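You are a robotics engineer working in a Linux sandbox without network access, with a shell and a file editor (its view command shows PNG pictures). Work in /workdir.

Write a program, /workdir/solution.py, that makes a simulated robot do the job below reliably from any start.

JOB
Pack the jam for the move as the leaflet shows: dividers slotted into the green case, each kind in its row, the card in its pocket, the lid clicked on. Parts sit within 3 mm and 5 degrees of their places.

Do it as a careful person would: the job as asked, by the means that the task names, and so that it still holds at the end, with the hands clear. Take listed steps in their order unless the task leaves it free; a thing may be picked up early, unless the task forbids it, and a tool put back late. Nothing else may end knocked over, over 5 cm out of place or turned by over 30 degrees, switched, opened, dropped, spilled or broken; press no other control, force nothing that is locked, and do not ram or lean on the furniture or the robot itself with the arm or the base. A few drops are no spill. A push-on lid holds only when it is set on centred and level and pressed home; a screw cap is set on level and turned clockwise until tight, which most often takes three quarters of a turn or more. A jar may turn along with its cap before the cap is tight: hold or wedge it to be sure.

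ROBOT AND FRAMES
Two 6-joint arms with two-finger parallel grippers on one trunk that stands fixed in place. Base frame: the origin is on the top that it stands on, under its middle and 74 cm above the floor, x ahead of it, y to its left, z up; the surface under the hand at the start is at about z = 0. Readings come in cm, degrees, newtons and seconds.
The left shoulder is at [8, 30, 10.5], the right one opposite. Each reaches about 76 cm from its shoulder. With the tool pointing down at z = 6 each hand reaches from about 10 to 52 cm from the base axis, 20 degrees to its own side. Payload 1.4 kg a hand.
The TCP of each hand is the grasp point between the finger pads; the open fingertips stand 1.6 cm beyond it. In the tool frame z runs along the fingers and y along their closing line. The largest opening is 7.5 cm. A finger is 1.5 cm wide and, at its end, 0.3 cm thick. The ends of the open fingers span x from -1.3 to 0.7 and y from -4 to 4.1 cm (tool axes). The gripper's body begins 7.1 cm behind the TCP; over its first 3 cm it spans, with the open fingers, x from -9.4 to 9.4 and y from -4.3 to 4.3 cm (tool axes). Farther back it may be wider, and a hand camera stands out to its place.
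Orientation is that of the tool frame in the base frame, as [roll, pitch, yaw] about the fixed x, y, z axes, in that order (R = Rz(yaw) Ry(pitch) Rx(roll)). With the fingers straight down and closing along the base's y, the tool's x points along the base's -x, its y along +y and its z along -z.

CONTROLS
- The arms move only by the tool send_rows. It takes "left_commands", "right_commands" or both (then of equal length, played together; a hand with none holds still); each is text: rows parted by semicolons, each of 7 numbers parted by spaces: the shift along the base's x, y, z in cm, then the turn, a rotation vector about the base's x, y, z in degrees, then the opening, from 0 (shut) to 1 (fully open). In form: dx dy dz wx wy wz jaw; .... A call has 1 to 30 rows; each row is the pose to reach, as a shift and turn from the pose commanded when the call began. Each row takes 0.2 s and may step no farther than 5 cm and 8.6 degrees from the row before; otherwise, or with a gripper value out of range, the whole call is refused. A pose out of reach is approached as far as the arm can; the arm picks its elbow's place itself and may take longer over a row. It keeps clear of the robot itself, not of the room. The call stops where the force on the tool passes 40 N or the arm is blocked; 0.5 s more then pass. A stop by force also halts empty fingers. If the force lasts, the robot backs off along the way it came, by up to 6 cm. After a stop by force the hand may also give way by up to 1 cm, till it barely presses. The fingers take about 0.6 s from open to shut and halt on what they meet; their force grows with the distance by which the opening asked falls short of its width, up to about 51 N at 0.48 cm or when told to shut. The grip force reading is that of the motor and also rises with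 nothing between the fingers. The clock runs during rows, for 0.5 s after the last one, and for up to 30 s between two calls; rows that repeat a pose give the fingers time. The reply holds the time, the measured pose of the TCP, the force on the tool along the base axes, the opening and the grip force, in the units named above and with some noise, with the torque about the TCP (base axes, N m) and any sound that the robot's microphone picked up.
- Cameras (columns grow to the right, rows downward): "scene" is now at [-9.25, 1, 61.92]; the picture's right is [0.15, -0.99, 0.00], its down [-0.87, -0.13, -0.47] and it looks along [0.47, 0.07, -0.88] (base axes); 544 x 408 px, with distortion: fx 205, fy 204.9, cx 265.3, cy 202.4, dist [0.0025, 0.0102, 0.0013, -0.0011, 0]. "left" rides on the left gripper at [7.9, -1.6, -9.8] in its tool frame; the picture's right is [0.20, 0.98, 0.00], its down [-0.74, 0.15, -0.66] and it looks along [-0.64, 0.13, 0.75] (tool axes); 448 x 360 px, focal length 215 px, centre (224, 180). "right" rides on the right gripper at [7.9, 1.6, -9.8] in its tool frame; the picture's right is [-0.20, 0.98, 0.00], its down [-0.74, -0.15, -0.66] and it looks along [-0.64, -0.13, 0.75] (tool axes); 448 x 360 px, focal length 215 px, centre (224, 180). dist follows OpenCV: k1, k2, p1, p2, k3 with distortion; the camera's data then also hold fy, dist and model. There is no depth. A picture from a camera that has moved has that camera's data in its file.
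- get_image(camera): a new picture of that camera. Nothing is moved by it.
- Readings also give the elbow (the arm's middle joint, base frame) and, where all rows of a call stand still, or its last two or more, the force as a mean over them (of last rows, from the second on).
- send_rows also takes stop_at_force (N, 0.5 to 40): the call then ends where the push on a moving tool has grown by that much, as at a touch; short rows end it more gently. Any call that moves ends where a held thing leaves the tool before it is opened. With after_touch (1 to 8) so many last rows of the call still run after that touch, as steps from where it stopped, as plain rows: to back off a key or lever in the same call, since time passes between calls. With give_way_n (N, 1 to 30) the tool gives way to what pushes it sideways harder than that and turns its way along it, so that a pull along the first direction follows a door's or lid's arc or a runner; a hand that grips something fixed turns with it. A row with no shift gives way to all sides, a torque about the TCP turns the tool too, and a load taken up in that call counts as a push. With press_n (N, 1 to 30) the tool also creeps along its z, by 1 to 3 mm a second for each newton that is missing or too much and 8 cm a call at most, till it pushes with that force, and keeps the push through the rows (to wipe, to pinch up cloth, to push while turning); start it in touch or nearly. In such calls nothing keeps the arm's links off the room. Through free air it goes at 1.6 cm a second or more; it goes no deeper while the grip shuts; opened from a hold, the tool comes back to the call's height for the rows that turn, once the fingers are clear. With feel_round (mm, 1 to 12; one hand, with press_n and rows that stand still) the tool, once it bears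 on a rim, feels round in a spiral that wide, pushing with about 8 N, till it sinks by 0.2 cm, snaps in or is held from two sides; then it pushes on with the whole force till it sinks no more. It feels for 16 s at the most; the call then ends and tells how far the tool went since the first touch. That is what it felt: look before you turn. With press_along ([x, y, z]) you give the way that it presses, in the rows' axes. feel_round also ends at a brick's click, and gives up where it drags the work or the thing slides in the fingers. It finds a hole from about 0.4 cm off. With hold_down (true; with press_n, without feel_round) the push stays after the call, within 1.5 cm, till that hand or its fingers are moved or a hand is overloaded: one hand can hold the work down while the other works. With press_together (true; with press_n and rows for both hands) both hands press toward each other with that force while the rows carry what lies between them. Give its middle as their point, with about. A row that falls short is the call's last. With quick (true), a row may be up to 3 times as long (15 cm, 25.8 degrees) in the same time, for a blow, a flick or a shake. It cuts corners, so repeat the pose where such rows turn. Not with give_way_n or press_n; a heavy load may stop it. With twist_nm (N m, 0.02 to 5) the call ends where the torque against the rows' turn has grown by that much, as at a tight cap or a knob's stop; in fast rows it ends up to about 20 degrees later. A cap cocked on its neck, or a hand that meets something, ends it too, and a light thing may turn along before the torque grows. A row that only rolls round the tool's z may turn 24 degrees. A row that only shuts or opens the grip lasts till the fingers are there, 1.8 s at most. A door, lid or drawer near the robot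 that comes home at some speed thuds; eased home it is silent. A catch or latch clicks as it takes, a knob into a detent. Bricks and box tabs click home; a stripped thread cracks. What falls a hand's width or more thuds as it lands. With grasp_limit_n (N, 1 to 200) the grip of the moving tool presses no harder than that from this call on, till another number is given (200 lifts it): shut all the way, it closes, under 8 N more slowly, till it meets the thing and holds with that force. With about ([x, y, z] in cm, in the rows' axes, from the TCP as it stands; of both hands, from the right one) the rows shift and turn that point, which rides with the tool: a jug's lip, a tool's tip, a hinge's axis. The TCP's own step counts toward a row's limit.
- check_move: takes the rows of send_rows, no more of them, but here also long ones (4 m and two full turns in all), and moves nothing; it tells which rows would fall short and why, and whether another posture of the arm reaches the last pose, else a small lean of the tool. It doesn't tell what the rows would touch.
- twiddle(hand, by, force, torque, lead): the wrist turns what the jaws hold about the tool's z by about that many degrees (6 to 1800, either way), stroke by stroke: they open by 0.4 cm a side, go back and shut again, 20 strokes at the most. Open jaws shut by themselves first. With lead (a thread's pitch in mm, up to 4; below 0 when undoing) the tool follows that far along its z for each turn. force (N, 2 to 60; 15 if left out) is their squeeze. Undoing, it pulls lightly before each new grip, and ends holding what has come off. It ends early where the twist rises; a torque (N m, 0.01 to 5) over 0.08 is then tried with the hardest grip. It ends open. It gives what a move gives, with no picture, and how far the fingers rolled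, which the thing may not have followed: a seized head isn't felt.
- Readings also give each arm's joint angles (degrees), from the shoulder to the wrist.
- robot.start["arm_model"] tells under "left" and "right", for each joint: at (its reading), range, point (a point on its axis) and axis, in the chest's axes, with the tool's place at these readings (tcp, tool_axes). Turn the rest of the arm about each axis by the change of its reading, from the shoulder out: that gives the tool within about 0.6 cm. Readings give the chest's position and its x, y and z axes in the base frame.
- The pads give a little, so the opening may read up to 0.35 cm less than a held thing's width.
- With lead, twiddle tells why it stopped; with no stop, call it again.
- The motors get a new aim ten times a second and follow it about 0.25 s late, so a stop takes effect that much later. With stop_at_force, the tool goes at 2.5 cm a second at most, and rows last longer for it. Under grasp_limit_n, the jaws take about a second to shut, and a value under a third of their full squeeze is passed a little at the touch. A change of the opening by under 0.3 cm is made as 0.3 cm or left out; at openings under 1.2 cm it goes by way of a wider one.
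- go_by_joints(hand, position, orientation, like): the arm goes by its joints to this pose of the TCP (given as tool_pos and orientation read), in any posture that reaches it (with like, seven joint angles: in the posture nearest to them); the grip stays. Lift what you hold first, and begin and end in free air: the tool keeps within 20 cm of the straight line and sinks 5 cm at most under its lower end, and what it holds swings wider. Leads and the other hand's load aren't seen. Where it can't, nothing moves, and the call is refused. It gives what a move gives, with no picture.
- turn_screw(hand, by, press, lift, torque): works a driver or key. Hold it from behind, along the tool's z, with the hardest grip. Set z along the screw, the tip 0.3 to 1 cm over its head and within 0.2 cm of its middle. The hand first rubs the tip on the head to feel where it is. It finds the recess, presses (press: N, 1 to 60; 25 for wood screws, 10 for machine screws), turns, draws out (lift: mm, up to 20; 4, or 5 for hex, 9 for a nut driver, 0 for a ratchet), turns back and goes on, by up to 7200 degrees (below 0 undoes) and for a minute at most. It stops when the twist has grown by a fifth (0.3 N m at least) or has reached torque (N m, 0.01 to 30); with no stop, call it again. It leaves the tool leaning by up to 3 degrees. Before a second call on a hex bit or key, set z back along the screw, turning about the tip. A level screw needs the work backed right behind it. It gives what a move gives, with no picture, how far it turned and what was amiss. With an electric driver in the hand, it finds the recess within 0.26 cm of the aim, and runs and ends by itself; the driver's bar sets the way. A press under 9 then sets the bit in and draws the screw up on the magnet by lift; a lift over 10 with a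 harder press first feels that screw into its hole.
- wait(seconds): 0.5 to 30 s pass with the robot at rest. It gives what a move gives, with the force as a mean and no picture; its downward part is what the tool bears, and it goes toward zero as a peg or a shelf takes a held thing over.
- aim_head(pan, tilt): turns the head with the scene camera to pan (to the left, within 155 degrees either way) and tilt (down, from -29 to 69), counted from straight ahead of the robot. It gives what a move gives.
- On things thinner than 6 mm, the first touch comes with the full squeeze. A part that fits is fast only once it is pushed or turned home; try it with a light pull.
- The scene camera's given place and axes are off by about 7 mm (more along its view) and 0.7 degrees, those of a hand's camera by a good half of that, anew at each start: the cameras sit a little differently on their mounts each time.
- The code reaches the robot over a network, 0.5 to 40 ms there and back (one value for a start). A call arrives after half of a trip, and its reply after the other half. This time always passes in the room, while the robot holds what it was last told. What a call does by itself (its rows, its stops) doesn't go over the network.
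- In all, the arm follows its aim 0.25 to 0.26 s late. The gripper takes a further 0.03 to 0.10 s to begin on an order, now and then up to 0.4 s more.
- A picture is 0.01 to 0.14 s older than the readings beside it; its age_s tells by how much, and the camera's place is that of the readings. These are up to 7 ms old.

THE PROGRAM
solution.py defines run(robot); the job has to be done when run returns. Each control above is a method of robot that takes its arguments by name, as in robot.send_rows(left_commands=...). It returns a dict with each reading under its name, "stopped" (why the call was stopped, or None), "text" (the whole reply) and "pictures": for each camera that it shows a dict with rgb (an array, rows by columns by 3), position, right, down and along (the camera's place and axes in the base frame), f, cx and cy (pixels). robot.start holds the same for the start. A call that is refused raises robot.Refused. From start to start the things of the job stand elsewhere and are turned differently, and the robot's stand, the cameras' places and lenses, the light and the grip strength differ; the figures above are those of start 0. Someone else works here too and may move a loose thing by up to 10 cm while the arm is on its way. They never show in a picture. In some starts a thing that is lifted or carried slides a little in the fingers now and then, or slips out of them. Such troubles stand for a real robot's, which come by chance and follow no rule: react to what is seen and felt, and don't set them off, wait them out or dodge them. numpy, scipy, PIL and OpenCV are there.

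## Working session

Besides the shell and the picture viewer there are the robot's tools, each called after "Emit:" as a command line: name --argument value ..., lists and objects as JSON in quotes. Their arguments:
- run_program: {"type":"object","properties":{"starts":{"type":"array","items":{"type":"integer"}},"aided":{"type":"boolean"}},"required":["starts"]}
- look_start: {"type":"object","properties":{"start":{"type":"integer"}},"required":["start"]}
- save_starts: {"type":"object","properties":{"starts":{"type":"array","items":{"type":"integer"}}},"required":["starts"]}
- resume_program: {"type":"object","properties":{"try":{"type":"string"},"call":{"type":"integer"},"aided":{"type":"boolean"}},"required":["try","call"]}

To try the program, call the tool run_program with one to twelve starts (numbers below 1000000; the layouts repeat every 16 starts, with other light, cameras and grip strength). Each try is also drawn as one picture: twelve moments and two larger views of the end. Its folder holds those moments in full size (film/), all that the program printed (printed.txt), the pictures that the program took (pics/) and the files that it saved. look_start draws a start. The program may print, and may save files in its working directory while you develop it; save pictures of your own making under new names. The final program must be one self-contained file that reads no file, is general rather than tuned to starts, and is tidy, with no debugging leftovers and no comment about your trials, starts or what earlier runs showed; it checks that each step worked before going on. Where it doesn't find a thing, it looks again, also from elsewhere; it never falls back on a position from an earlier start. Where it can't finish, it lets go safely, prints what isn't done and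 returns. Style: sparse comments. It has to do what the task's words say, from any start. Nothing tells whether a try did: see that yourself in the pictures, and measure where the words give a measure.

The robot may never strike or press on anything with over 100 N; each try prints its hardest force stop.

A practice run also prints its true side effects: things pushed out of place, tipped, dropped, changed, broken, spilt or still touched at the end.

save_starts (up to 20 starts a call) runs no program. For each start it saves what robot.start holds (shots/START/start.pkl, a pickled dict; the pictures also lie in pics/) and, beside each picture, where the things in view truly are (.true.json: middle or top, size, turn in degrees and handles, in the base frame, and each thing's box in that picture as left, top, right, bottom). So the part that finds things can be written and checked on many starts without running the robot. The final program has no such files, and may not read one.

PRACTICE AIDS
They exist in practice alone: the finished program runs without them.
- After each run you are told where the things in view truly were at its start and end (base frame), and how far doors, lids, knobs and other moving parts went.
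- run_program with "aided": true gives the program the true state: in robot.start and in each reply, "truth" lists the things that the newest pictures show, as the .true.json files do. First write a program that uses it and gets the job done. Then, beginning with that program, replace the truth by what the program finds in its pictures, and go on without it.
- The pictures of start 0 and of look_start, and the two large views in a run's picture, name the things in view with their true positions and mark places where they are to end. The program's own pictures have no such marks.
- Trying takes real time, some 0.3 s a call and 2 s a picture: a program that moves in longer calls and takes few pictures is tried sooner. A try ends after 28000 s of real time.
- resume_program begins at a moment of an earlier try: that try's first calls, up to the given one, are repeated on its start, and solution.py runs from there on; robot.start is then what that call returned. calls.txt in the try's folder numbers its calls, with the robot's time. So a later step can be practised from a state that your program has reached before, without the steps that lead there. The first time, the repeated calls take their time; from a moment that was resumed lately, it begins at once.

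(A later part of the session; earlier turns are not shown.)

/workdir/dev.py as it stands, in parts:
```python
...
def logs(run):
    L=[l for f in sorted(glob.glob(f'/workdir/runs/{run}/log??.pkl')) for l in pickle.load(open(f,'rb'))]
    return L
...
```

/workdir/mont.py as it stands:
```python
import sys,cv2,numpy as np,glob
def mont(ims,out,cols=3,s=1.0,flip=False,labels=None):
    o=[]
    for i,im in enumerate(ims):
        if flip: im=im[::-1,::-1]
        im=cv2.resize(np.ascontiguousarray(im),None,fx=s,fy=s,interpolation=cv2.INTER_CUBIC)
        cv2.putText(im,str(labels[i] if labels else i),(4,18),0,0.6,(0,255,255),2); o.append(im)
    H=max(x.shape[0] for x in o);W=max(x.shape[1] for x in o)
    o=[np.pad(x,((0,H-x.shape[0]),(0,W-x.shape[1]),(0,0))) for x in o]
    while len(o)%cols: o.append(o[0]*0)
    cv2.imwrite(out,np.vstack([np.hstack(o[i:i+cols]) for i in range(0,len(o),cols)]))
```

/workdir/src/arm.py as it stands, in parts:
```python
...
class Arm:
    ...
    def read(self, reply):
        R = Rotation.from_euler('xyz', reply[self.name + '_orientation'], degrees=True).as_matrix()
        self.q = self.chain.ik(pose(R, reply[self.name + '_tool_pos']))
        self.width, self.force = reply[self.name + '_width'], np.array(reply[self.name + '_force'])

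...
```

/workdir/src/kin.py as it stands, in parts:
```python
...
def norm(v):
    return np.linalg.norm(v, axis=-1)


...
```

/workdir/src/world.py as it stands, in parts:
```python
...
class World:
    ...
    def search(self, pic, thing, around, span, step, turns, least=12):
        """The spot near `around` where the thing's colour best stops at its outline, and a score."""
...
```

Emit:
resume_program --try "032_start43" --call 287 --aided true

```text
start 43: the program ran to its end; ended at 786 s after 157 calls; force stops 0; side effects: none; picture: runs/038_start43/film.png
truly, at the start (base frame, cm): jam case middle [33.3, -6.6, 2.6], turned -89.0 degrees; white divider middle [23.4, -24.2, 3.0], turned -151.0 degrees; blue divider middle [26.3, -29.4, 3.0], turned -151.0 degrees; white divider middle [24.8, -26.8, 3.0], turned -151.0 degrees; blue divider middle [27.7, -32.0, 3.0], turned -151.0 degrees; fragile card middle [29.2, -34.6, 4.2], turned -151.0 degrees; cherry jam jar middle [36.4, 12.1, 3.4], turned -40.0 degrees; cherry jam jar middle [14.9, 24.0, 3.4], turned -59.0 degrees; cherry jam jar middle [20.2, 11.1, 3.4], turned -88.0 degrees; peach jam jar middle [60.4, 21.9, 3.4], turned 152.0 degrees; peach jam jar middle [42.1, 37.3, 3.4], turned -63.0 degrees; peach jam jar middle [13.1, 14.8, 3.4], turned 89.0 degrees; fig jam jar middle [46.5, 18.2, 3.4], turned 43.0 degrees; fig jam jar middle [15.6, -12.4, 3.4], turned -104.0 degrees; fig jam jar middle [10.1, -3.3, 3.4], turned 77.0 degrees; clear lid middle [41.5, -52.1, 2.8], turned -19.0 degrees
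truly, at the end (base frame, cm): jam case middle [33.3, -6.6, 2.6], turned -89.0 degrees; white divider middle [36.8, -6.5, 2.6], turned -89.0 degrees; blue divider middle [34.0, -9.6, 2.6], turned -178.0 degrees; white divider middle [31.0, -6.7, 2.6], turned -89.0 degrees; blue divider middle [33.8, -3.6, 2.6], turned -179.0 degrees; fragile card middle [23.7, -6.9, 3.8], turned -88.0 degrees; cherry jam jar middle [39.6, -0.5, 3.8], turned -52.0 degrees; cherry jam jar middle [14.2, 35.7, 2.4], turned -2.0 degrees; cherry jam jar middle [39.7, -6.5, 3.8], turned -116.0 degrees; peach jam jar middle [60.4, 21.9, 3.4], turned 152.0 degrees; peach jam jar middle [38.0, 42.2, 3.4], turned -62.0 degrees; peach jam jar middle [13.1, 14.8, 3.4], turned 89.0 degrees; fig jam jar middle [46.5, 18.2, 3.4], turned 43.0 degrees; fig jam jar middle [15.6, -12.4, 3.4], turned -104.0 degrees; fig jam jar middle [10.1, -3.3, 3.4], turned 77.0 degrees; clear lid middle [41.5, -52.1, 2.8], turned -19.0 degrees
GIVE UP no hand can get at the cherry jar
FINAL  w6 b8 w8 b6 f16 cj13 cj2493/90 cj10 pj2704 pj519 pj2051 fj1896 fj1251 fj1798 c4635
 0 drops 7 troubles
END t=786/488
```

```bash
cd /workdir; grep -E "^(TROUBLE|DROP|LOCATED|RESCUE|DRAG|RELAY|HANDOVER|SLID|STOP|GIVE)" runs/038_start43/debug.txt | cut -c1-150
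```

```text
TROUBLE 287 the cherry jar is not found
LOCATED 312 cherry jar (array([13.3, 30.3,  2.4]), array([0., 1., 0.]), 'table') | true [ 0.86 -0.29  0.05] tilt 90/90
RESCUE inf left 0 [0.  0.  6.3] tilt 90
DRAG 312 right [-0.47  5.98] tilt 126
LOCATED 340 cherry jar (array([13. , 36.2,  2.4]), array([0., 1., 0.]), 'table') | true [ 1.17 -0.54 -0.05] tilt 90/90
RESCUE inf left 0 [0.  0.  6.3] tilt 90
TROUBLE 340 no hand can get at the cherry jar
LOCATED 356 cherry jar (array([13.1, 36.2,  2.4]), array([0., 1., 0.]), 'table') | true [ 1.12 -0.53 -0.05] tilt 90/90
RESCUE inf left 0 [0.  0.  6.3] tilt 90
TROUBLE 356 no hand can get at the cherry jar
LOCATED 372 cherry jar (array([13.1, 36.2,  2.4]), array([0., 1., 0.]), 'table') | true [ 1.1  -0.51 -0.05] tilt 90/90
RESCUE inf left 0 [0.  0.  6.3] tilt 90
TROUBLE 372 no hand can get at the cherry jar
LOCATED 388 cherry jar (array([13.1, 36.3,  2.4]), array([0., 1., 0.]), 'table') | true [ 1.1  -0.55 -0.05] tilt 90/90
RESCUE inf left 0 [0.  0.  6.3] tilt 90
TROUBLE 388 no hand can get at the cherry jar
LOCATED 404 cherry jar (array([13.1, 36.2,  2.4]), array([0., 1., 0.]), 'table') | true [ 1.12 -0.52 -0.05] tilt 90/90
RESCUE inf left 0 [0.  0.  6.3] tilt 90
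TROUBLE 404 no hand can get at the cherry jar
LOCATED 420 cherry jar (array([13.1, 36.3,  2.4]), array([0., 1., 0.]), 'table') | true [ 1.12 -0.55 -0.05] tilt 90/90
RESCUE inf left 0 [0.  0.  6.3] tilt 90
TROUBLE 420 no hand can get at the cherry jar
LOCATED 436 cherry jar (array([13.1, 36.2,  2.4]), array([0., 1., 0.]), 'table') | true [ 1.1  -0.54 -0.05] tilt 90/90
RESCUE inf left 0 [0.  0.  6.3] tilt 90
GIVE UP no hand can get at the cherry jar
```

```bash
cd /workdir; python - <<'EOF'
from dev import *
import re,os
for f in sorted(glob.glob('runs/0[23]*/debug.txt')):
    for m in re.finditer(r'LOCATED (\d+) (\w+ jar) \(array\(\[([^\]]*)\]\), array\(\[([^\]]*)\]\), [^|]*\| true \[([^\]]*)\] tilt (\d+)',open(f).read()):
        p=np.array(m[3].split(','),float)+np.array(m[5].split(),float)
        if p[0]<18 and int(m[6])>45 and not re.search('03[5-8]',f):
            L=logs(f.split('/')[1]); n=int(m[1]); t=[t for l in L if n-12<l['n']<=n for t in l['truth'] or [] if t['tilt']>45 and 'jar' in t['name'] and np.linalg.norm(t['centre']-p)<2]
            print(f[5:17],n,m[2],p,t and {k:v for k,v in t[0].items() if k in('size','yaw','centre')})
EOF
```

```text
024_start0/d 1081 fig jar [11.93  3.59  2.49] {'centre': [11.9, 3.6, 2.5], 'size': [4.9, 4.9, 6.8], 'yaw': 18.0}
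024_start0/d 1190 fig jar [14.19  8.03  2.49] {'centre': [14.2, 8.0, 2.5], 'size': [4.9, 4.9, 6.8], 'yaw': -162.0}
024_start1/d 1344 fig jar [16.66 -6.31  3.38] {'centre': [16.7, -6.3, 3.4], 'size': [4.9, 4.9, 6.8], 'yaw': 30.0}
024_start4/d 301 cherry jar [ 17.75 -10.16   2.51] {'centre': [17.8, -10.2, 2.5], 'size': [4.9, 4.9, 6.8], 'yaw': 139.0}
024_start9/d 677 fig jar [17.51  6.59  2.51] {'centre': [17.5, 6.6, 2.5], 'size': [4.9, 4.9, 6.8], 'yaw': 49.0}
025_start10/ 543 peach jar [15.31 45.97  2.45] {'centre': [15.3, 46.0, 2.5], 'size': [4.9, 4.9, 6.8], 'yaw': -99.0}
025_start10/ 661 peach jar [15.28 46.01  2.45] {'centre': [15.3, 46.0, 2.5], 'size': [4.9, 4.9, 6.8], 'yaw': -99.0}
025_start10/ 694 peach jar [15.31 46.02  2.45] {'centre': [15.3, 46.0, 2.5], 'size': [4.9, 4.9, 6.8], 'yaw': -99.0}
025_start10/ 731 fig jar [7.66 7.82 2.45] {'centre': [7.7, 7.8, 2.5], 'size': [4.9, 4.9, 6.8], 'yaw': 141.0}
025_start10/ 798 peach jar [15.33 46.05  2.45] {'centre': [15.3, 46.0, 2.5], 'size': [4.9, 4.9, 6.8], 'yaw': -99.0}
025_start10/ 818 peach jar [15.31 45.97  2.54] {'centre': [15.3, 46.0, 2.5], 'size': [4.9, 4.9, 6.8], 'yaw': -99.0}
025_start10/ 835 fig jar [7.72 7.78 2.45] {'centre': [7.7, 7.8, 2.5], 'size': [4.9, 4.9, 6.8], 'yaw': 141.0}
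025_start10/ 929 peach jar [15.27 46.05  2.45] {'centre': [15.3, 46.0, 2.5], 'size': [4.9, 4.9, 6.8], 'yaw': -99.0}
025_start10/ 978 fig jar [7.73 7.81 2.45] {'centre': [7.7, 7.8, 2.5], 'size': [4.9, 4.9, 6.8], 'yaw': 141.0}
025_start10/ 1093 peach jar [15.35 46.02  2.45] {'centre': [15.3, 46.0, 2.5], 'size': [4.9, 4.9, 6.8], 'yaw': -99.0}
025_start10/ 1121 fig jar [7.67 7.82 2.45] {'centre': [7.7, 7.8, 2.5], 'size': [4.9, 4.9, 6.8], 'yaw': 141.0}
025_start10/ 1294 peach jar [15.35 46.02  2.48] {'centre': [15.3, 46.0, 2.5], 'size': [4.9, 4.9, 6.8], 'yaw': -99.0}
025_start10/ 1321 fig jar [7.67 7.83 2.45] {'centre': [7.7, 7.8, 2.5], 'size': [4.9, 4.9, 6.8], 'yaw': 141.0}
032_start43/ 636 peach jar [14.14 20.78  2.45] {'centre': [14.1, 20.8, 2.5], 'size': [4.9, 4.9, 6.8], 'yaw': 0.0}
033_start50/ 280 cherry jar [ 17.3  -22.42   2.45] {'centre': [17.3, -22.4, 2.5], 'size': [4.9, 4.9, 6.8], 'yaw': -130.0}
```

```bash
cd /workdir && cat build.sh && wc -l src/*.py && ls
```

```text
#!/bin/bash
cd /workdir/src; cat kin.py vis.py things.py arm.py world.py survey.py strays.py job.py $(for n in "$@"; do echo $n.py; done) > ../solution.py; python -m py_compile ../solution.py
python ../lint.py
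   295 src/arm.py
   124 src/dbg.py
    37 src/ex10.py
     1 src/ex11.py
    11 src/ex12.py
     1 src/ex13.py
    43 src/ex3.py
    30 src/ex4.py
     8 src/ex5.py
    14 src/ex6.py
    19 src/ex7.py
    15 src/ex8.py
    23 src/ex9.py
   815 src/job.py
   140 src/kin.py
   195 src/strays.py
   200 src/survey.py
   126 src/things.py
   325 src/vis.py
   165 src/world.py
  2587 total
__pycache__
att.py
brief.sh
build.sh
crop.py
debug.txt
dev.py
e1.py
e2.py
ed.py
eps.py
jar.py
lint.py
mont.py
old
pics
replay.py
runs
shots
show.py
solution.py
src
start0
t1.py
t10.py
t11.py
t12.py
t13.py
t14.py
t15.py
t16.py
t17.py
t18.py
t19.py
t2.py
t20.py
t21.py
t22.py
t23.py
t24.py
t25.py
t26.py
t27.py
t28.py
t29.py
t3.py
t30.py
t31.py
t32.py
t33.py
t34.py
t35.py
t36.py
t37.py
t38.py
t39.py
t4.py
t40.py
t41.py
t42.py
t43.py
t44.py
t45.py
t46.py
t47.py
t48.py
t49.py
t5.py
t50.py
t51.py
t52.py
t53.py
t54.py
t55.py
t56.py
t57.py
t58.py
t59.py
t6.py
t60.py
t61.py
t7.py
t8.py
t9.py
v
```

```bash
cd /workdir && cat src/kin.py src/arm.py
```

```text
"""Packs jam jars into a case: dividers, card, jars by rows, lid. Lengths in cm, angles in degrees."""
import contextlib
import copy
import itertools

import numpy as np
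import cv2
from scipy.spatial.transform import Rotation

# ---------------------------------------------------------------- poses

UP = np.array([0.0, 0.0, 1.0])
DOWN = np.diag([-1.0, 1.0, -1.0])


def norm(v):
    return np.linalg.norm(v, axis=-1)


def ramp(x, lo, hi):
    return np.clip((x - lo) / (hi - lo), 0, 1)


def wrap(angle, period=360):
    return (angle + period / 2) % period - period / 2


def least(cost):
    return np.unravel_index(cost.argmin(), cost.shape)


def spin(axis, angle):
    """Rotation matrices about a coordinate axis."""
    a = np.radians(angle)
    R = np.zeros(np.shape(a) + (3, 3))
    i, j = (axis + 1) % 3, (axis + 2) % 3
    R[..., axis, axis] = 1
    R[..., i, i] = R[..., j, j] = np.cos(a)
    R[..., j, i] = np.sin(a)
    R[..., i, j] = -np.sin(a)
    return R


def pose(R=np.eye(3), p=(0, 0, 0)):
    T = np.zeros(np.broadcast_shapes(np.shape(R)[:-2], np.shape(p)[:-1]) + (4, 4))
    T[..., :3, :3], T[..., :3, 3], T[..., 3, 3] = R, p, 1
    return T


def shift(x=0.0, y=0.0, z=0.0):
    return pose(p=np.stack(np.broadcast_arrays(x, y, z), -1))


def flat(x, y, yaw=0.0, z=0.0):
    return shift(x, y, z) @ pose(spin(2, yaw))


def inv(T):
    R = np.swapaxes(T[..., :3, :3], -1, -2)
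    return pose(R, -(R @ T[..., :3, 3:])[..., 0])


def apply(T, points):
    """Points (n, 3) moved by one pose or by a stack of poses."""
    moved = np.asarray(points, float) @ np.swapaxes(T[..., :3, :3], -1, -2)
    return moved + (T[:3, 3] if T.ndim == 2 else T[..., None, :3, 3])


def twist(x):
    """Pose from a shift and a rotation vector."""
    return pose(cv2.Rodrigues(np.radians(x[3:6]))[0], x[:3])


def gap(A, B):
    """Shift and rotation vector, in base axes, that lead from pose A to pose B."""
    turn = Rotation.from_matrix(B[..., :3, :3] @ np.swapaxes(A[..., :3, :3], -1, -2))
    return np.concatenate([B[..., :3, 3] - A[..., :3, 3], turn.as_rotvec(degrees=True)], -1)


def moved(T, x):
    """Pose T shifted and turned about its own origin, in base axes."""
    return pose(twist(x)[:3, :3] @ T[..., :3, :3], T[..., :3, 3] + x[:3])


def heading(T):
    return np.degrees(np.arctan2(T[..., 1, 0], T[..., 0, 0]))


def tilt(T):
    return np.degrees(np.arccos(np.clip(T[..., 2, 2], -1, 1)))


# ---------------------------------------------------------------- arm geometry

class Chain:
    """Closed-form kinematics of one arm; both arms use the right arm's signs."""
    SHOULDER, UPPER, FOREARM, WRIST = (2.0, 0, 10.5), 26.4, (24.5, 0, 6.0), 7.4
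    TOOL = np.array([4.4, 0, 16.63])
    FLANGE = spin(1, 90)
    JOINTS = [0, 1, 3, 4, 5, 6]

    def __init__(self, model):
        self.base = np.r_[model['point'][0][:2], 0]
        self.side = np.sign(self.base[1])
        signs = np.array([-self.side, 1, 1, 1, -self.side, -self.side])
        limits = (np.array(model['range'])[self.JOINTS].T - [0, 0, 0, 0, 90, 0]) * signs
        self.lo, self.hi = np.sort(limits, axis=0)

    def links(self, q):
        """Tool poses, and the places of shoulder, elbow and both wrist joints."""
        R = spin(2, q[..., 0])
        pitch = np.cumsum(q[..., 1:4] - [0, 90, 0], -1)
        points = [self.base + R @ self.SHOULDER]
        for i, link in enumerate([(0, 0, self.UPPER), self.FOREARM, (self.WRIST, 0, 0)]):
            points.append(points[-1] + R @ spin(1, pitch[..., i]) @ link)
        R = R @ spin(1, pitch[..., 2]) @ spin(2, -q[..., 4]) @ spin(0, q[..., 5]) @ self.FLANGE
        return pose(R, points[-1] + R @ self.TOOL), np.stack(points, -2)

    def fk(self, q):
        return self.links(q)[0]

    def ik(self, T):
        """Joint angles, whatever their limits; a pose that is too far gives a straight elbow."""
        wrist = T[..., :3, 3] - T[..., :3, :3] @ self.TOOL - self.base
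        yaw = np.arctan2(wrist[..., 1], wrist[..., 0])
        M = spin(2, -np.degrees(yaw)) @ T[..., :3, :3] @ self.FLANGE.T
        pitch = np.arctan2(-M[..., 2, 0], M[..., 0, 0])
        r = norm(wrist[..., :2]) - self.WRIST * np.cos(pitch) - self.SHOULDER[0]
        z = wrist[..., 2] + self.WRIST * np.sin(pitch) - self.SHOULDER[2]
        a, b = self.UPPER, norm(self.FOREARM)
        bend = np.arccos(np.clip((r * r + z * z - a * a - b * b) / (2 * a * b), -1, 1))
        upper = np.arctan2(r, z) - np.arctan2(b * np.sin(bend), a + b * np.cos(bend))
        elbow = bend + np.arctan2(self.FOREARM[2], self.FOREARM[0])
        return np.degrees(np.stack([yaw, upper, elbow, pitch - upper - elbow + np.pi / 2,
                                    -np.arcsin(np.clip(M[..., 1, 0], -1, 1)),
                                    np.arctan2(-M[..., 1, 2], M[..., 1, 1])], -1))

    def margin(self, q):
        """Degrees left to the nearest joint limit or to a nearly straight elbow."""
        return np.minimum(np.minimum(q - self.lo, self.hi - q).min(-1), q[..., 2] - 30)


# ---------------------------------------------------------------- arms

PAD, TIP = np.array([-0.05, 0, 0.85]), np.array([0.45, 0, 1.55])


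class Trouble(Exception):
    pass


class Lost(Trouble):
    def __init__(self, thing, how='is not where it was'):
        super().__init__('the %s %s' % (thing.name, how))
        self.thing = thing


def fingers(points, width):
    """Points of the +y finger, given from its pad, on both fingers."""
    points = np.add(points, [0, width / 2, 0])
    return np.vstack([points, points * [1, -1, 1]])


class Arm:
    """Moves one arm. Joint angles q are as read; poses are the best guess of the true ones."""
    STIFFNESS = np.array([80, 80, 80, 10, 10, 10])
    FRICTION = np.array([0.25, 0.25, 0.3, 0.3, 0.35, 0.45])
    PLAY = np.array([0.14, 0, 0, 0, 0.06, 0.03])
    RIPPLE = np.array([0.07, 0.08, 0.1, 0.15, 0.12, 0.15])
    MOUNT = pose(Rotation.from_matrix([[-0.2028, -0.7385, -0.643], [0.9792, -0.153, -0.1332],
                                       [0, -0.6567, 0.7541]]).as_matrix(), [7.86, 1.62, -9.72])
    FINGER = np.array([(0.57, 0.28, 1.52), (0.6, 0.75, -1.23), (0.62, 2.53, -5.5), (0.62, 2.53, -7),
                       (0.32, 0.01, 1.55), (-0.98, -0.03, 0.97), (-5.67, 0.28, -4.22)])
    FINGER_SKIN = np.array([(0.45, 0.28, 1.5), (0.45, 0, 1.5), (-1, 0.35, 0.95), (0.6, 0.5, 0.2), (0.6, 0.75, -1.2),
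                            (0.6, 1.3, -2.6), (0.6, 1.9, -4), (0.6, 2.5, -5.5), (-2, 0.5, -0.2), (-3.2, 0.8, -1.5),
                            (-4.4, 1.3, -2.9), (-5.7, 1.8, -4.2), (-2.5, 2, -4.5)])
    BODY = np.array([(x, y, -8.2, 2.2) for x in (-1.5, -7) for y in (-4, 0, 4)]
                    + [(-4.4, 0, -11.5, 4.5), (-4.4, 0, -16, 4), (3, 0, -11.5, 1.5)])

    def __init__(self, world, name):
        self.world, self.name, self.belief = world, name, world.belief
        self.chain = Chain(world.robot.start['arm_model'][name])
        self.slot = self.belief.add(np.r_[np.zeros(12), 0.3, 0.15, 0.9, np.zeros(6)],
                                    np.r_[[4] * 6, [0.5] * 9, self.RIPPLE])
        self.mount = self.MOUNT
        if name == 'left':
            self.mount = np.diag([1, -1, 1, 1]) @ self.MOUNT @ np.diag([-1, 1, 1, 1])
        self.read(world.robot.start)
        self.aim, self.command, self.q_seen = self.chain.fk(self.q), self.q, self.q
        self.jaw, self.squeeze, self.held, self.held_width = 1.0, 200, None, 0.0
        self.slack, self.bias, self.lift, self.failures = np.zeros(6), np.zeros(6), 0.0, []

    def read(self, reply):
        R = Rotation.from_euler('xyz', reply[self.name + '_orientation'], degrees=True).as_matrix()
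        self.q = self.chain.ik(pose(R, reply[self.name + '_tool_pos']))
        self.width, self.force = reply[self.name + '_width'], np.array(reply[self.name + '_force'])

    # The true joint angles differ from the readings by offsets, slopes, sag and a local ripple.

    def error(self, q, x=None):
        x = self.belief.x[self.slot] if x is None else x
        T, joints = self.chain.links(q)
        reach = norm((joints - self.chain.base)[..., :2])
        mass = 0.82 * reach[..., 3] + 0.18 * norm((T[..., :3, 3] - self.chain.base)[..., :2])
        lever = np.stack([mass + 0.6 * reach[..., 1], mass - reach[..., 1], mass - reach[..., 2]], -1)
        sag = (x[..., 12:15] * lever / [40, 25, 8]) @ np.eye(6)[1:4]
        return x[..., :6] + x[..., 6:12] * (q - [0, 10, 90, 70, 0, 0]) / 60 + sag + x[..., 15:]

    def true_q(self, x=None):
        return self.q + self.error(self.q, x) - self.PLAY * self.slack

    @property
    def T(self):
        return self.chain.fk(self.true_q())

    def forward(self, q):
        return self.chain.links(q + self.error(q))

    def solve(self, T):
        q = self.chain.ik(T)
        return q - self.error(q - self.belief.x[self.slot[:6]])

    def solve_leaning(self, T, pivot, margin=1.5, most=45):
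        """Joint angles for poses T, leant outward about `pivot` (tool frame) as far as reach needs."""
        point = T[..., :3, :3] @ pivot + T[..., :3, 3]
        away = point - self.chain.base
        bearing = spin(2, np.degrees(np.arctan2(away[..., 1], away[..., 0])))[..., None, :, :]
        leans = most * np.linspace(0, 1, 16) ** 2
        R = bearing @ spin(1, -leans) @ np.swapaxes(bearing, -1, -2) @ T[..., None, :3, :3]
        q = self.solve(pose(R, point[..., None, :] - R @ pivot))
        ok = self.chain.margin(q) > margin
        first = ok.argmax(-1)
        return (np.take_along_axis(q, first[..., None, None], -2)[..., 0, :],
                np.where(ok.any(-1), leans[first], np.inf))

    def hand(self, width):
        """Centres and radii of spheres that stand for the hand, in the tool frame."""
        tips = fingers(self.FINGER_SKIN, width)
        hand = np.vstack([np.c_[tips, np.zeros(len(tips))], self.BODY, np.r_[self.mount[:3, 3] + [0.4, 0, -0.8], 1.9]])
        return hand[:, :3], hand[:, 3]

    def spheres(self, q, width):
        """Centres and radii for the hand, then the same for the upper arm, the forearm and the wrist."""
        (T, joints), (hand, radii) = self.forward(q), self.hand(width)
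        steps = np.linspace(0, 1, 5)[:, None]
        links = np.concatenate([joints[..., i:i + 1, :] * (1 - steps) + joints[..., i + 1:i + 2, :] * steps
                                for i in range(3)], -2)
        return apply(T, hand), radii, links, 4.5

    def clearance(self, q, width=None, ignore=(), load=None, floor=0.0):
        """Least distance of the arm and its load (points in the tool frame) from everything else."""
        hand, radii, links, thickness = self.spheres(q, self.width if width is None else width)
        if load is not None:
            hand = np.concatenate([hand, apply(self.forward(q)[0], load)], -2)
            radii = np.r_[radii, np.zeros(len(load))]
        own = norm(hand[..., None, :] - links[..., None, :4, :]).min(-1) - thickness - 1
        room = np.minimum(np.minimum(self.world.room(hand, ignore, self), own), hand[..., 2] - floor) - radii
        far = self.world.room(links[..., 3:, :], ignore, self) - thickness
        return np.minimum(room.min(-1), far.min(-1))

    def strain(self, q):
        """How awkward postures are; infinite at the joints' limits."""
        margin = self.chain.margin(q)
        return np.where(margin > 2, 4 / np.maximum(margin, 2) + (q[..., 4] / 30) ** 2 + (q[..., 5] / 127) ** 2, np.inf)

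    def misgiving(self, tool):
        """An extra cost for tool poses like those at which a grasp has failed."""
        return sum(6 * np.exp(-(((tool - T) / [1, 1, 1, 5]) ** 2).sum((-1, -2))) for T in self.failures)

    def load(self):
        return apply(self.held.local, self.held.skin) if self.held else None

    # Motion

    def give(self, q):
        """How far the soft joints yield to each newton that the pads bear, in degrees."""
        height = (self.chain.fk(q[..., None, :] + np.eye(7, 6) * 1e-3) @ np.r_[PAD, 1])[..., 2]
        return np.degrees(np.degrees(height[..., :6] - height[..., 6:]) * 10 / self.STIFFNESS)

    def send(self, path, lift=None):
        """Commands rows of joint angles and upward forces; returns why the robot stopped, if it did."""
        lift = np.full(len(path), self.lift) if lift is None else lift
        aims = np.clip(path + self.give(path) * lift[:, None], self.chain.lo + 0.3, self.chain.hi - 0.3)
        for chunk in np.array_split(np.arange(len(path)), -(-len(path) // 20)):
            part, poses, before = path[chunk], moved(self.chain.fk(aims[chunk]), self.bias), self.q
            rows = np.c_[gap(self.aim, poses), np.full(len(part), self.jaw)]
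            text = '; '.join(' '.join('%.3f' % value for value in row) for row in rows)
            reply = self.world.robot.send_rows(**{self.name + '_commands': text})
            self.world.note(reply)
            for step in np.diff(np.vstack([before, part[:-3], self.q]), axis=0):
                self.slack = np.clip(self.slack + step / np.maximum(self.PLAY, 0.05), -1, 1)
            stop = reply['stopped'] or next((key for key in reply if 'out of reach' in key), None)
            if stop:
                self.aim, self.command, self.bias = self.chain.fk(self.q), self.q, np.zeros(6)
            else:
                self.aim, self.command = poses[-1], part[-1]
            for arm in self.world.arms:
                told = arm is self and 'left the tool' in (stop or '')
                if arm.held and (told or arm.width < max(arm.held_width - 0.6, 0.07)):
                    raise Lost(arm.drop(), 'slipped out of the fingers')
            if stop:
                return stop
        return None

    def drop(self):
        thing, self.held, self.lift = self.held, None, 0.0
        thing.lose()
        self.open_to(self.width + 1.4)
        return thing

    def follow(self, waypoints, speed):
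        """Eases through joint waypoints, leading each joint by its friction."""
        knots = np.vstack([self.command, waypoints])
        fine = np.linspace(0, len(knots) - 1, 30 * len(knots))
        dense = np.stack([np.interp(fine, np.arange(len(knots)), column) for column in knots.T], 1)
        poses = self.chain.fk(dense)
        steps = gap(poses[:-1], poses[1:])
        length = np.r_[0, np.cumsum(np.maximum(norm(steps[:, :3]), norm(steps[:, 3:]) / 1.8) / speed + 1e-9)]
        rows = np.arange(int(length[-1]) + 3)
        pace = np.cumsum(np.minimum(np.minimum(rows + 1, len(rows) - rows), 2.5))
        path = np.stack([np.interp(pace / pace[-1] * length[-1], length, column) for column in dense.T], 1)
        trend = path - np.vstack([self.q, self.q, self.q, path])[:len(path)]
        return self.send(path + (self.FRICTION + self.PLAY) * np.tanh(trend / 0.1))

    def line(self, T, pivot=np.zeros(3), speed=2.0):
        """Takes `pivot` (tool frame) straight to its place at pose T, leaning only where it must."""
        start = self.T @ pose(p=pivot)
        step = gap(start, T @ pose(p=pivot))
        parts = np.linspace(0, 1, int(norm(step[:3]) + norm(step[3:]) / 5) + 2)[1:]
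        poses = np.array([moved(start, step * part) for part in parts]) @ pose(p=-pivot)
        path, lean = self.solve_leaning(poses, pivot)
        if np.isinf(lean).any():
            raise Trouble('the %s arm is at the end of its reach' % self.name)
        return self.follow(path, speed)

    def settle(self, T, pivot=np.zeros(3), within=0.08, tries=4):
        """Shakes the joints free of their friction until the readings put the tool at T."""
        goal = self.solve_leaning(T, pivot)[0]
        want = self.chain.fk(goal)
        if norm(gap(self.chain.fk(self.q), want) / [1, 1, 1, 3, 3, 3]) > 0.6:
            self.line(T, pivot)
        shake = np.outer(np.linspace(0.6, 0, 6) * [1, -1, 1, -1, 1, -1], [1, 1, -1, 1, 1, 1])
        for attempt in range(tries + 1):
            now = self.chain.fk(self.q - self.PLAY * self.slack)
            off = norm(gap(now @ pose(p=pivot), want @ pose(p=pivot)) * [1, 1, 0.6, 0.1, 0.1, 0.13])
            if off < within or attempt == tries:
                return off
            self.bias = self.bias + np.clip(0.7 * gap(now, want), -0.3, 0.3) * (attempt > 0)
            self.send(goal + shake)

    def travel(self, goal):
        """Goes to joint angles by the shortest of some lifted routes that keeps clear."""
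        def lifted(q, height, pull):
            T = self.forward(q)[0]
            inward = (self.chain.base - T[:3, 3]) * [1, 1, 0]
            T = pose(p=UP * height + inward * (pull - 28 * pull / norm(inward))) @ T
            via, lean = self.solve_leaning(T, np.zeros(3), 3)
            return via if np.isfinite(lean) else q

        best, load, ignore = (-np.inf, None), self.load(), [self.held]
        ends = self.clearance(np.array([self.q, goal]), None, ignore, load, JAR_TOP)
        for height, pull in [(0, 0), (2, 0), (4, 0), (3, 0.5), (7, 0), (7, 0.5), (7, 1), (12, 0), (12, 1), (17, 1)]:
            knots = np.array([self.q, lifted(self.q, height, pull), lifted(goal, height, pull), goal])
            path = np.vstack([np.linspace(a, b, n) for a, b, n in zip(knots, knots[1:], (6, 40, 6))])
            tips = self.forward(path)[0][:, :3, 3]
            wanted = np.minimum(2.0, np.minimum(ends[0] - 0.2 + 0.2 * norm(tips - tips[0]),
                                                ends[1] - 0.2 + 0.2 * norm(tips - tips[-1])))
            spare = (self.clearance(path, None, ignore, load, JAR_TOP) - wanted).min()
            if spare > best[0]:
                best = spare, knots
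            if spare >= 0:
                break
        if best[0] < -1.2:
            raise Trouble('the %s arm has no free way' % self.name)
        self.bias = np.zeros(6)
        stop = self.follow(best[1][1:], 3.0 if self.held else 4.0)
        if stop:
            raise Trouble('the %s arm was stopped: %s' % (self.name, stop))

    def open_to(self, width, squeeze=200):
        limit = {'grasp_limit_n': squeeze} if squeeze != self.squeeze else {}
        self.jaw, self.squeeze = min(width / 7.5, 1.0), squeeze
        rows = '; '.join(['0 0 0 0 0 0 %.3f' % self.jaw] * 2)
        self.world.note(self.world.robot.send_rows(**{self.name + '_commands': rows}, **limit))

    def parking(self, bearing=100):
        """Out of the way; a load stays over the table."""
        T = flat(*self.chain.base[:2], np.linspace(bearing, 0, 11) * self.chain.side) @ pose(DOWN, (24, 0, 14))
        safe = self.world.on_table(T[:, :3, 3], 11) | (not self.held) | (np.arange(11) == 10)
        return np.clip(self.solve(T[safe.argmax()]), self.chain.lo + 3, self.chain.hi - 3)

    def park(self, bearing=100):
        if np.abs(self.parking(bearing) - self.q).max() > 8:
            self.travel(self.parking(bearing))

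    # The hand camera

    def calibrate_camera(self):
        """Finds how the camera sits on its mount from the fingers' edges at three openings."""
        start, prior, x = self.mount, np.diag([0.35, 0.35, 0.5, 0.35, 0.35, 0.35]) ** 2, np.zeros(6)
        near = -self.chain.side
        for width in (7.5, 4.2, 1.6):
            self.open_to(width)
            pic = self.world.picture(self.name)
            edges = [(a, b, n, side) for a, b, n in ((0, 1, 12), (1, 2, 24)) for side in (1, -1)]
            edges += [(6, 5, 24, -near), (5, 4, 3, -near)] * (width > 3.5) + [(6, 5, 24, near)] * (width > 7)
            points, ways = [], []
            for a, b, n, side in edges:
                a, b = (self.FINGER[[a, b]] + [0, self.width / 2, 0]) * [1, side, 1]
                points.append(a + np.linspace(0.12, 0.88, n)[:, None] * (b - a))
                ways.append(np.tile((b - a) / norm(b - a) * side, (n, 1)))
            points, ways = np.vstack(points), np.vstack(ways)

            def place(y):
                return inv(start @ twist(x + y))

            fit = Fit(pic, lambda y, _: [(dark, points, picture_normals(pic, place(y), points, ways)[1])],
                      place, prior, (25, 20, 14, 10, 5, 3, 2) if not x.any() else (6, 3, 2))
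            if fit.share > 0.5:
                x, prior = x + fit.x, fit.cov + np.eye(6) * 1e-5
        self.mount = start @ twist(x)
        return x.any()

    def look(self):
        """A picture from the hand, with the gripper masked."""
        pic = self.world.picture(self.name)
        self.belief.fade(self.slot[15:], 0.9 * np.exp(-norm(self.q - self.q_seen) / 30), self.RIPPLE)
        self.q_seen, pic.T, pic.arm = self.q, self.T @ self.mount, self
        pic.hidden[283:] = 1
        F = self.FINGER
        for part in ([F[0], F[1], F[4], F[5], F[0] * [1, 0, 1], F[1] * [1, 0, 1], F[5] + [0, 0.35, 0], (-3, 0, -1.3)],
                     [F[1], F[2], F[3], F[6], F[1] * [1, 0, 1], F[3] * [1, 0, 1], (-3, 0, -1.3), (-5.7, 1.5, -5)]):
            for finger in np.split(fingers(part, self.width), 2):
                pic.hide(apply(inv(self.mount), finger), 2)
        return pic
```

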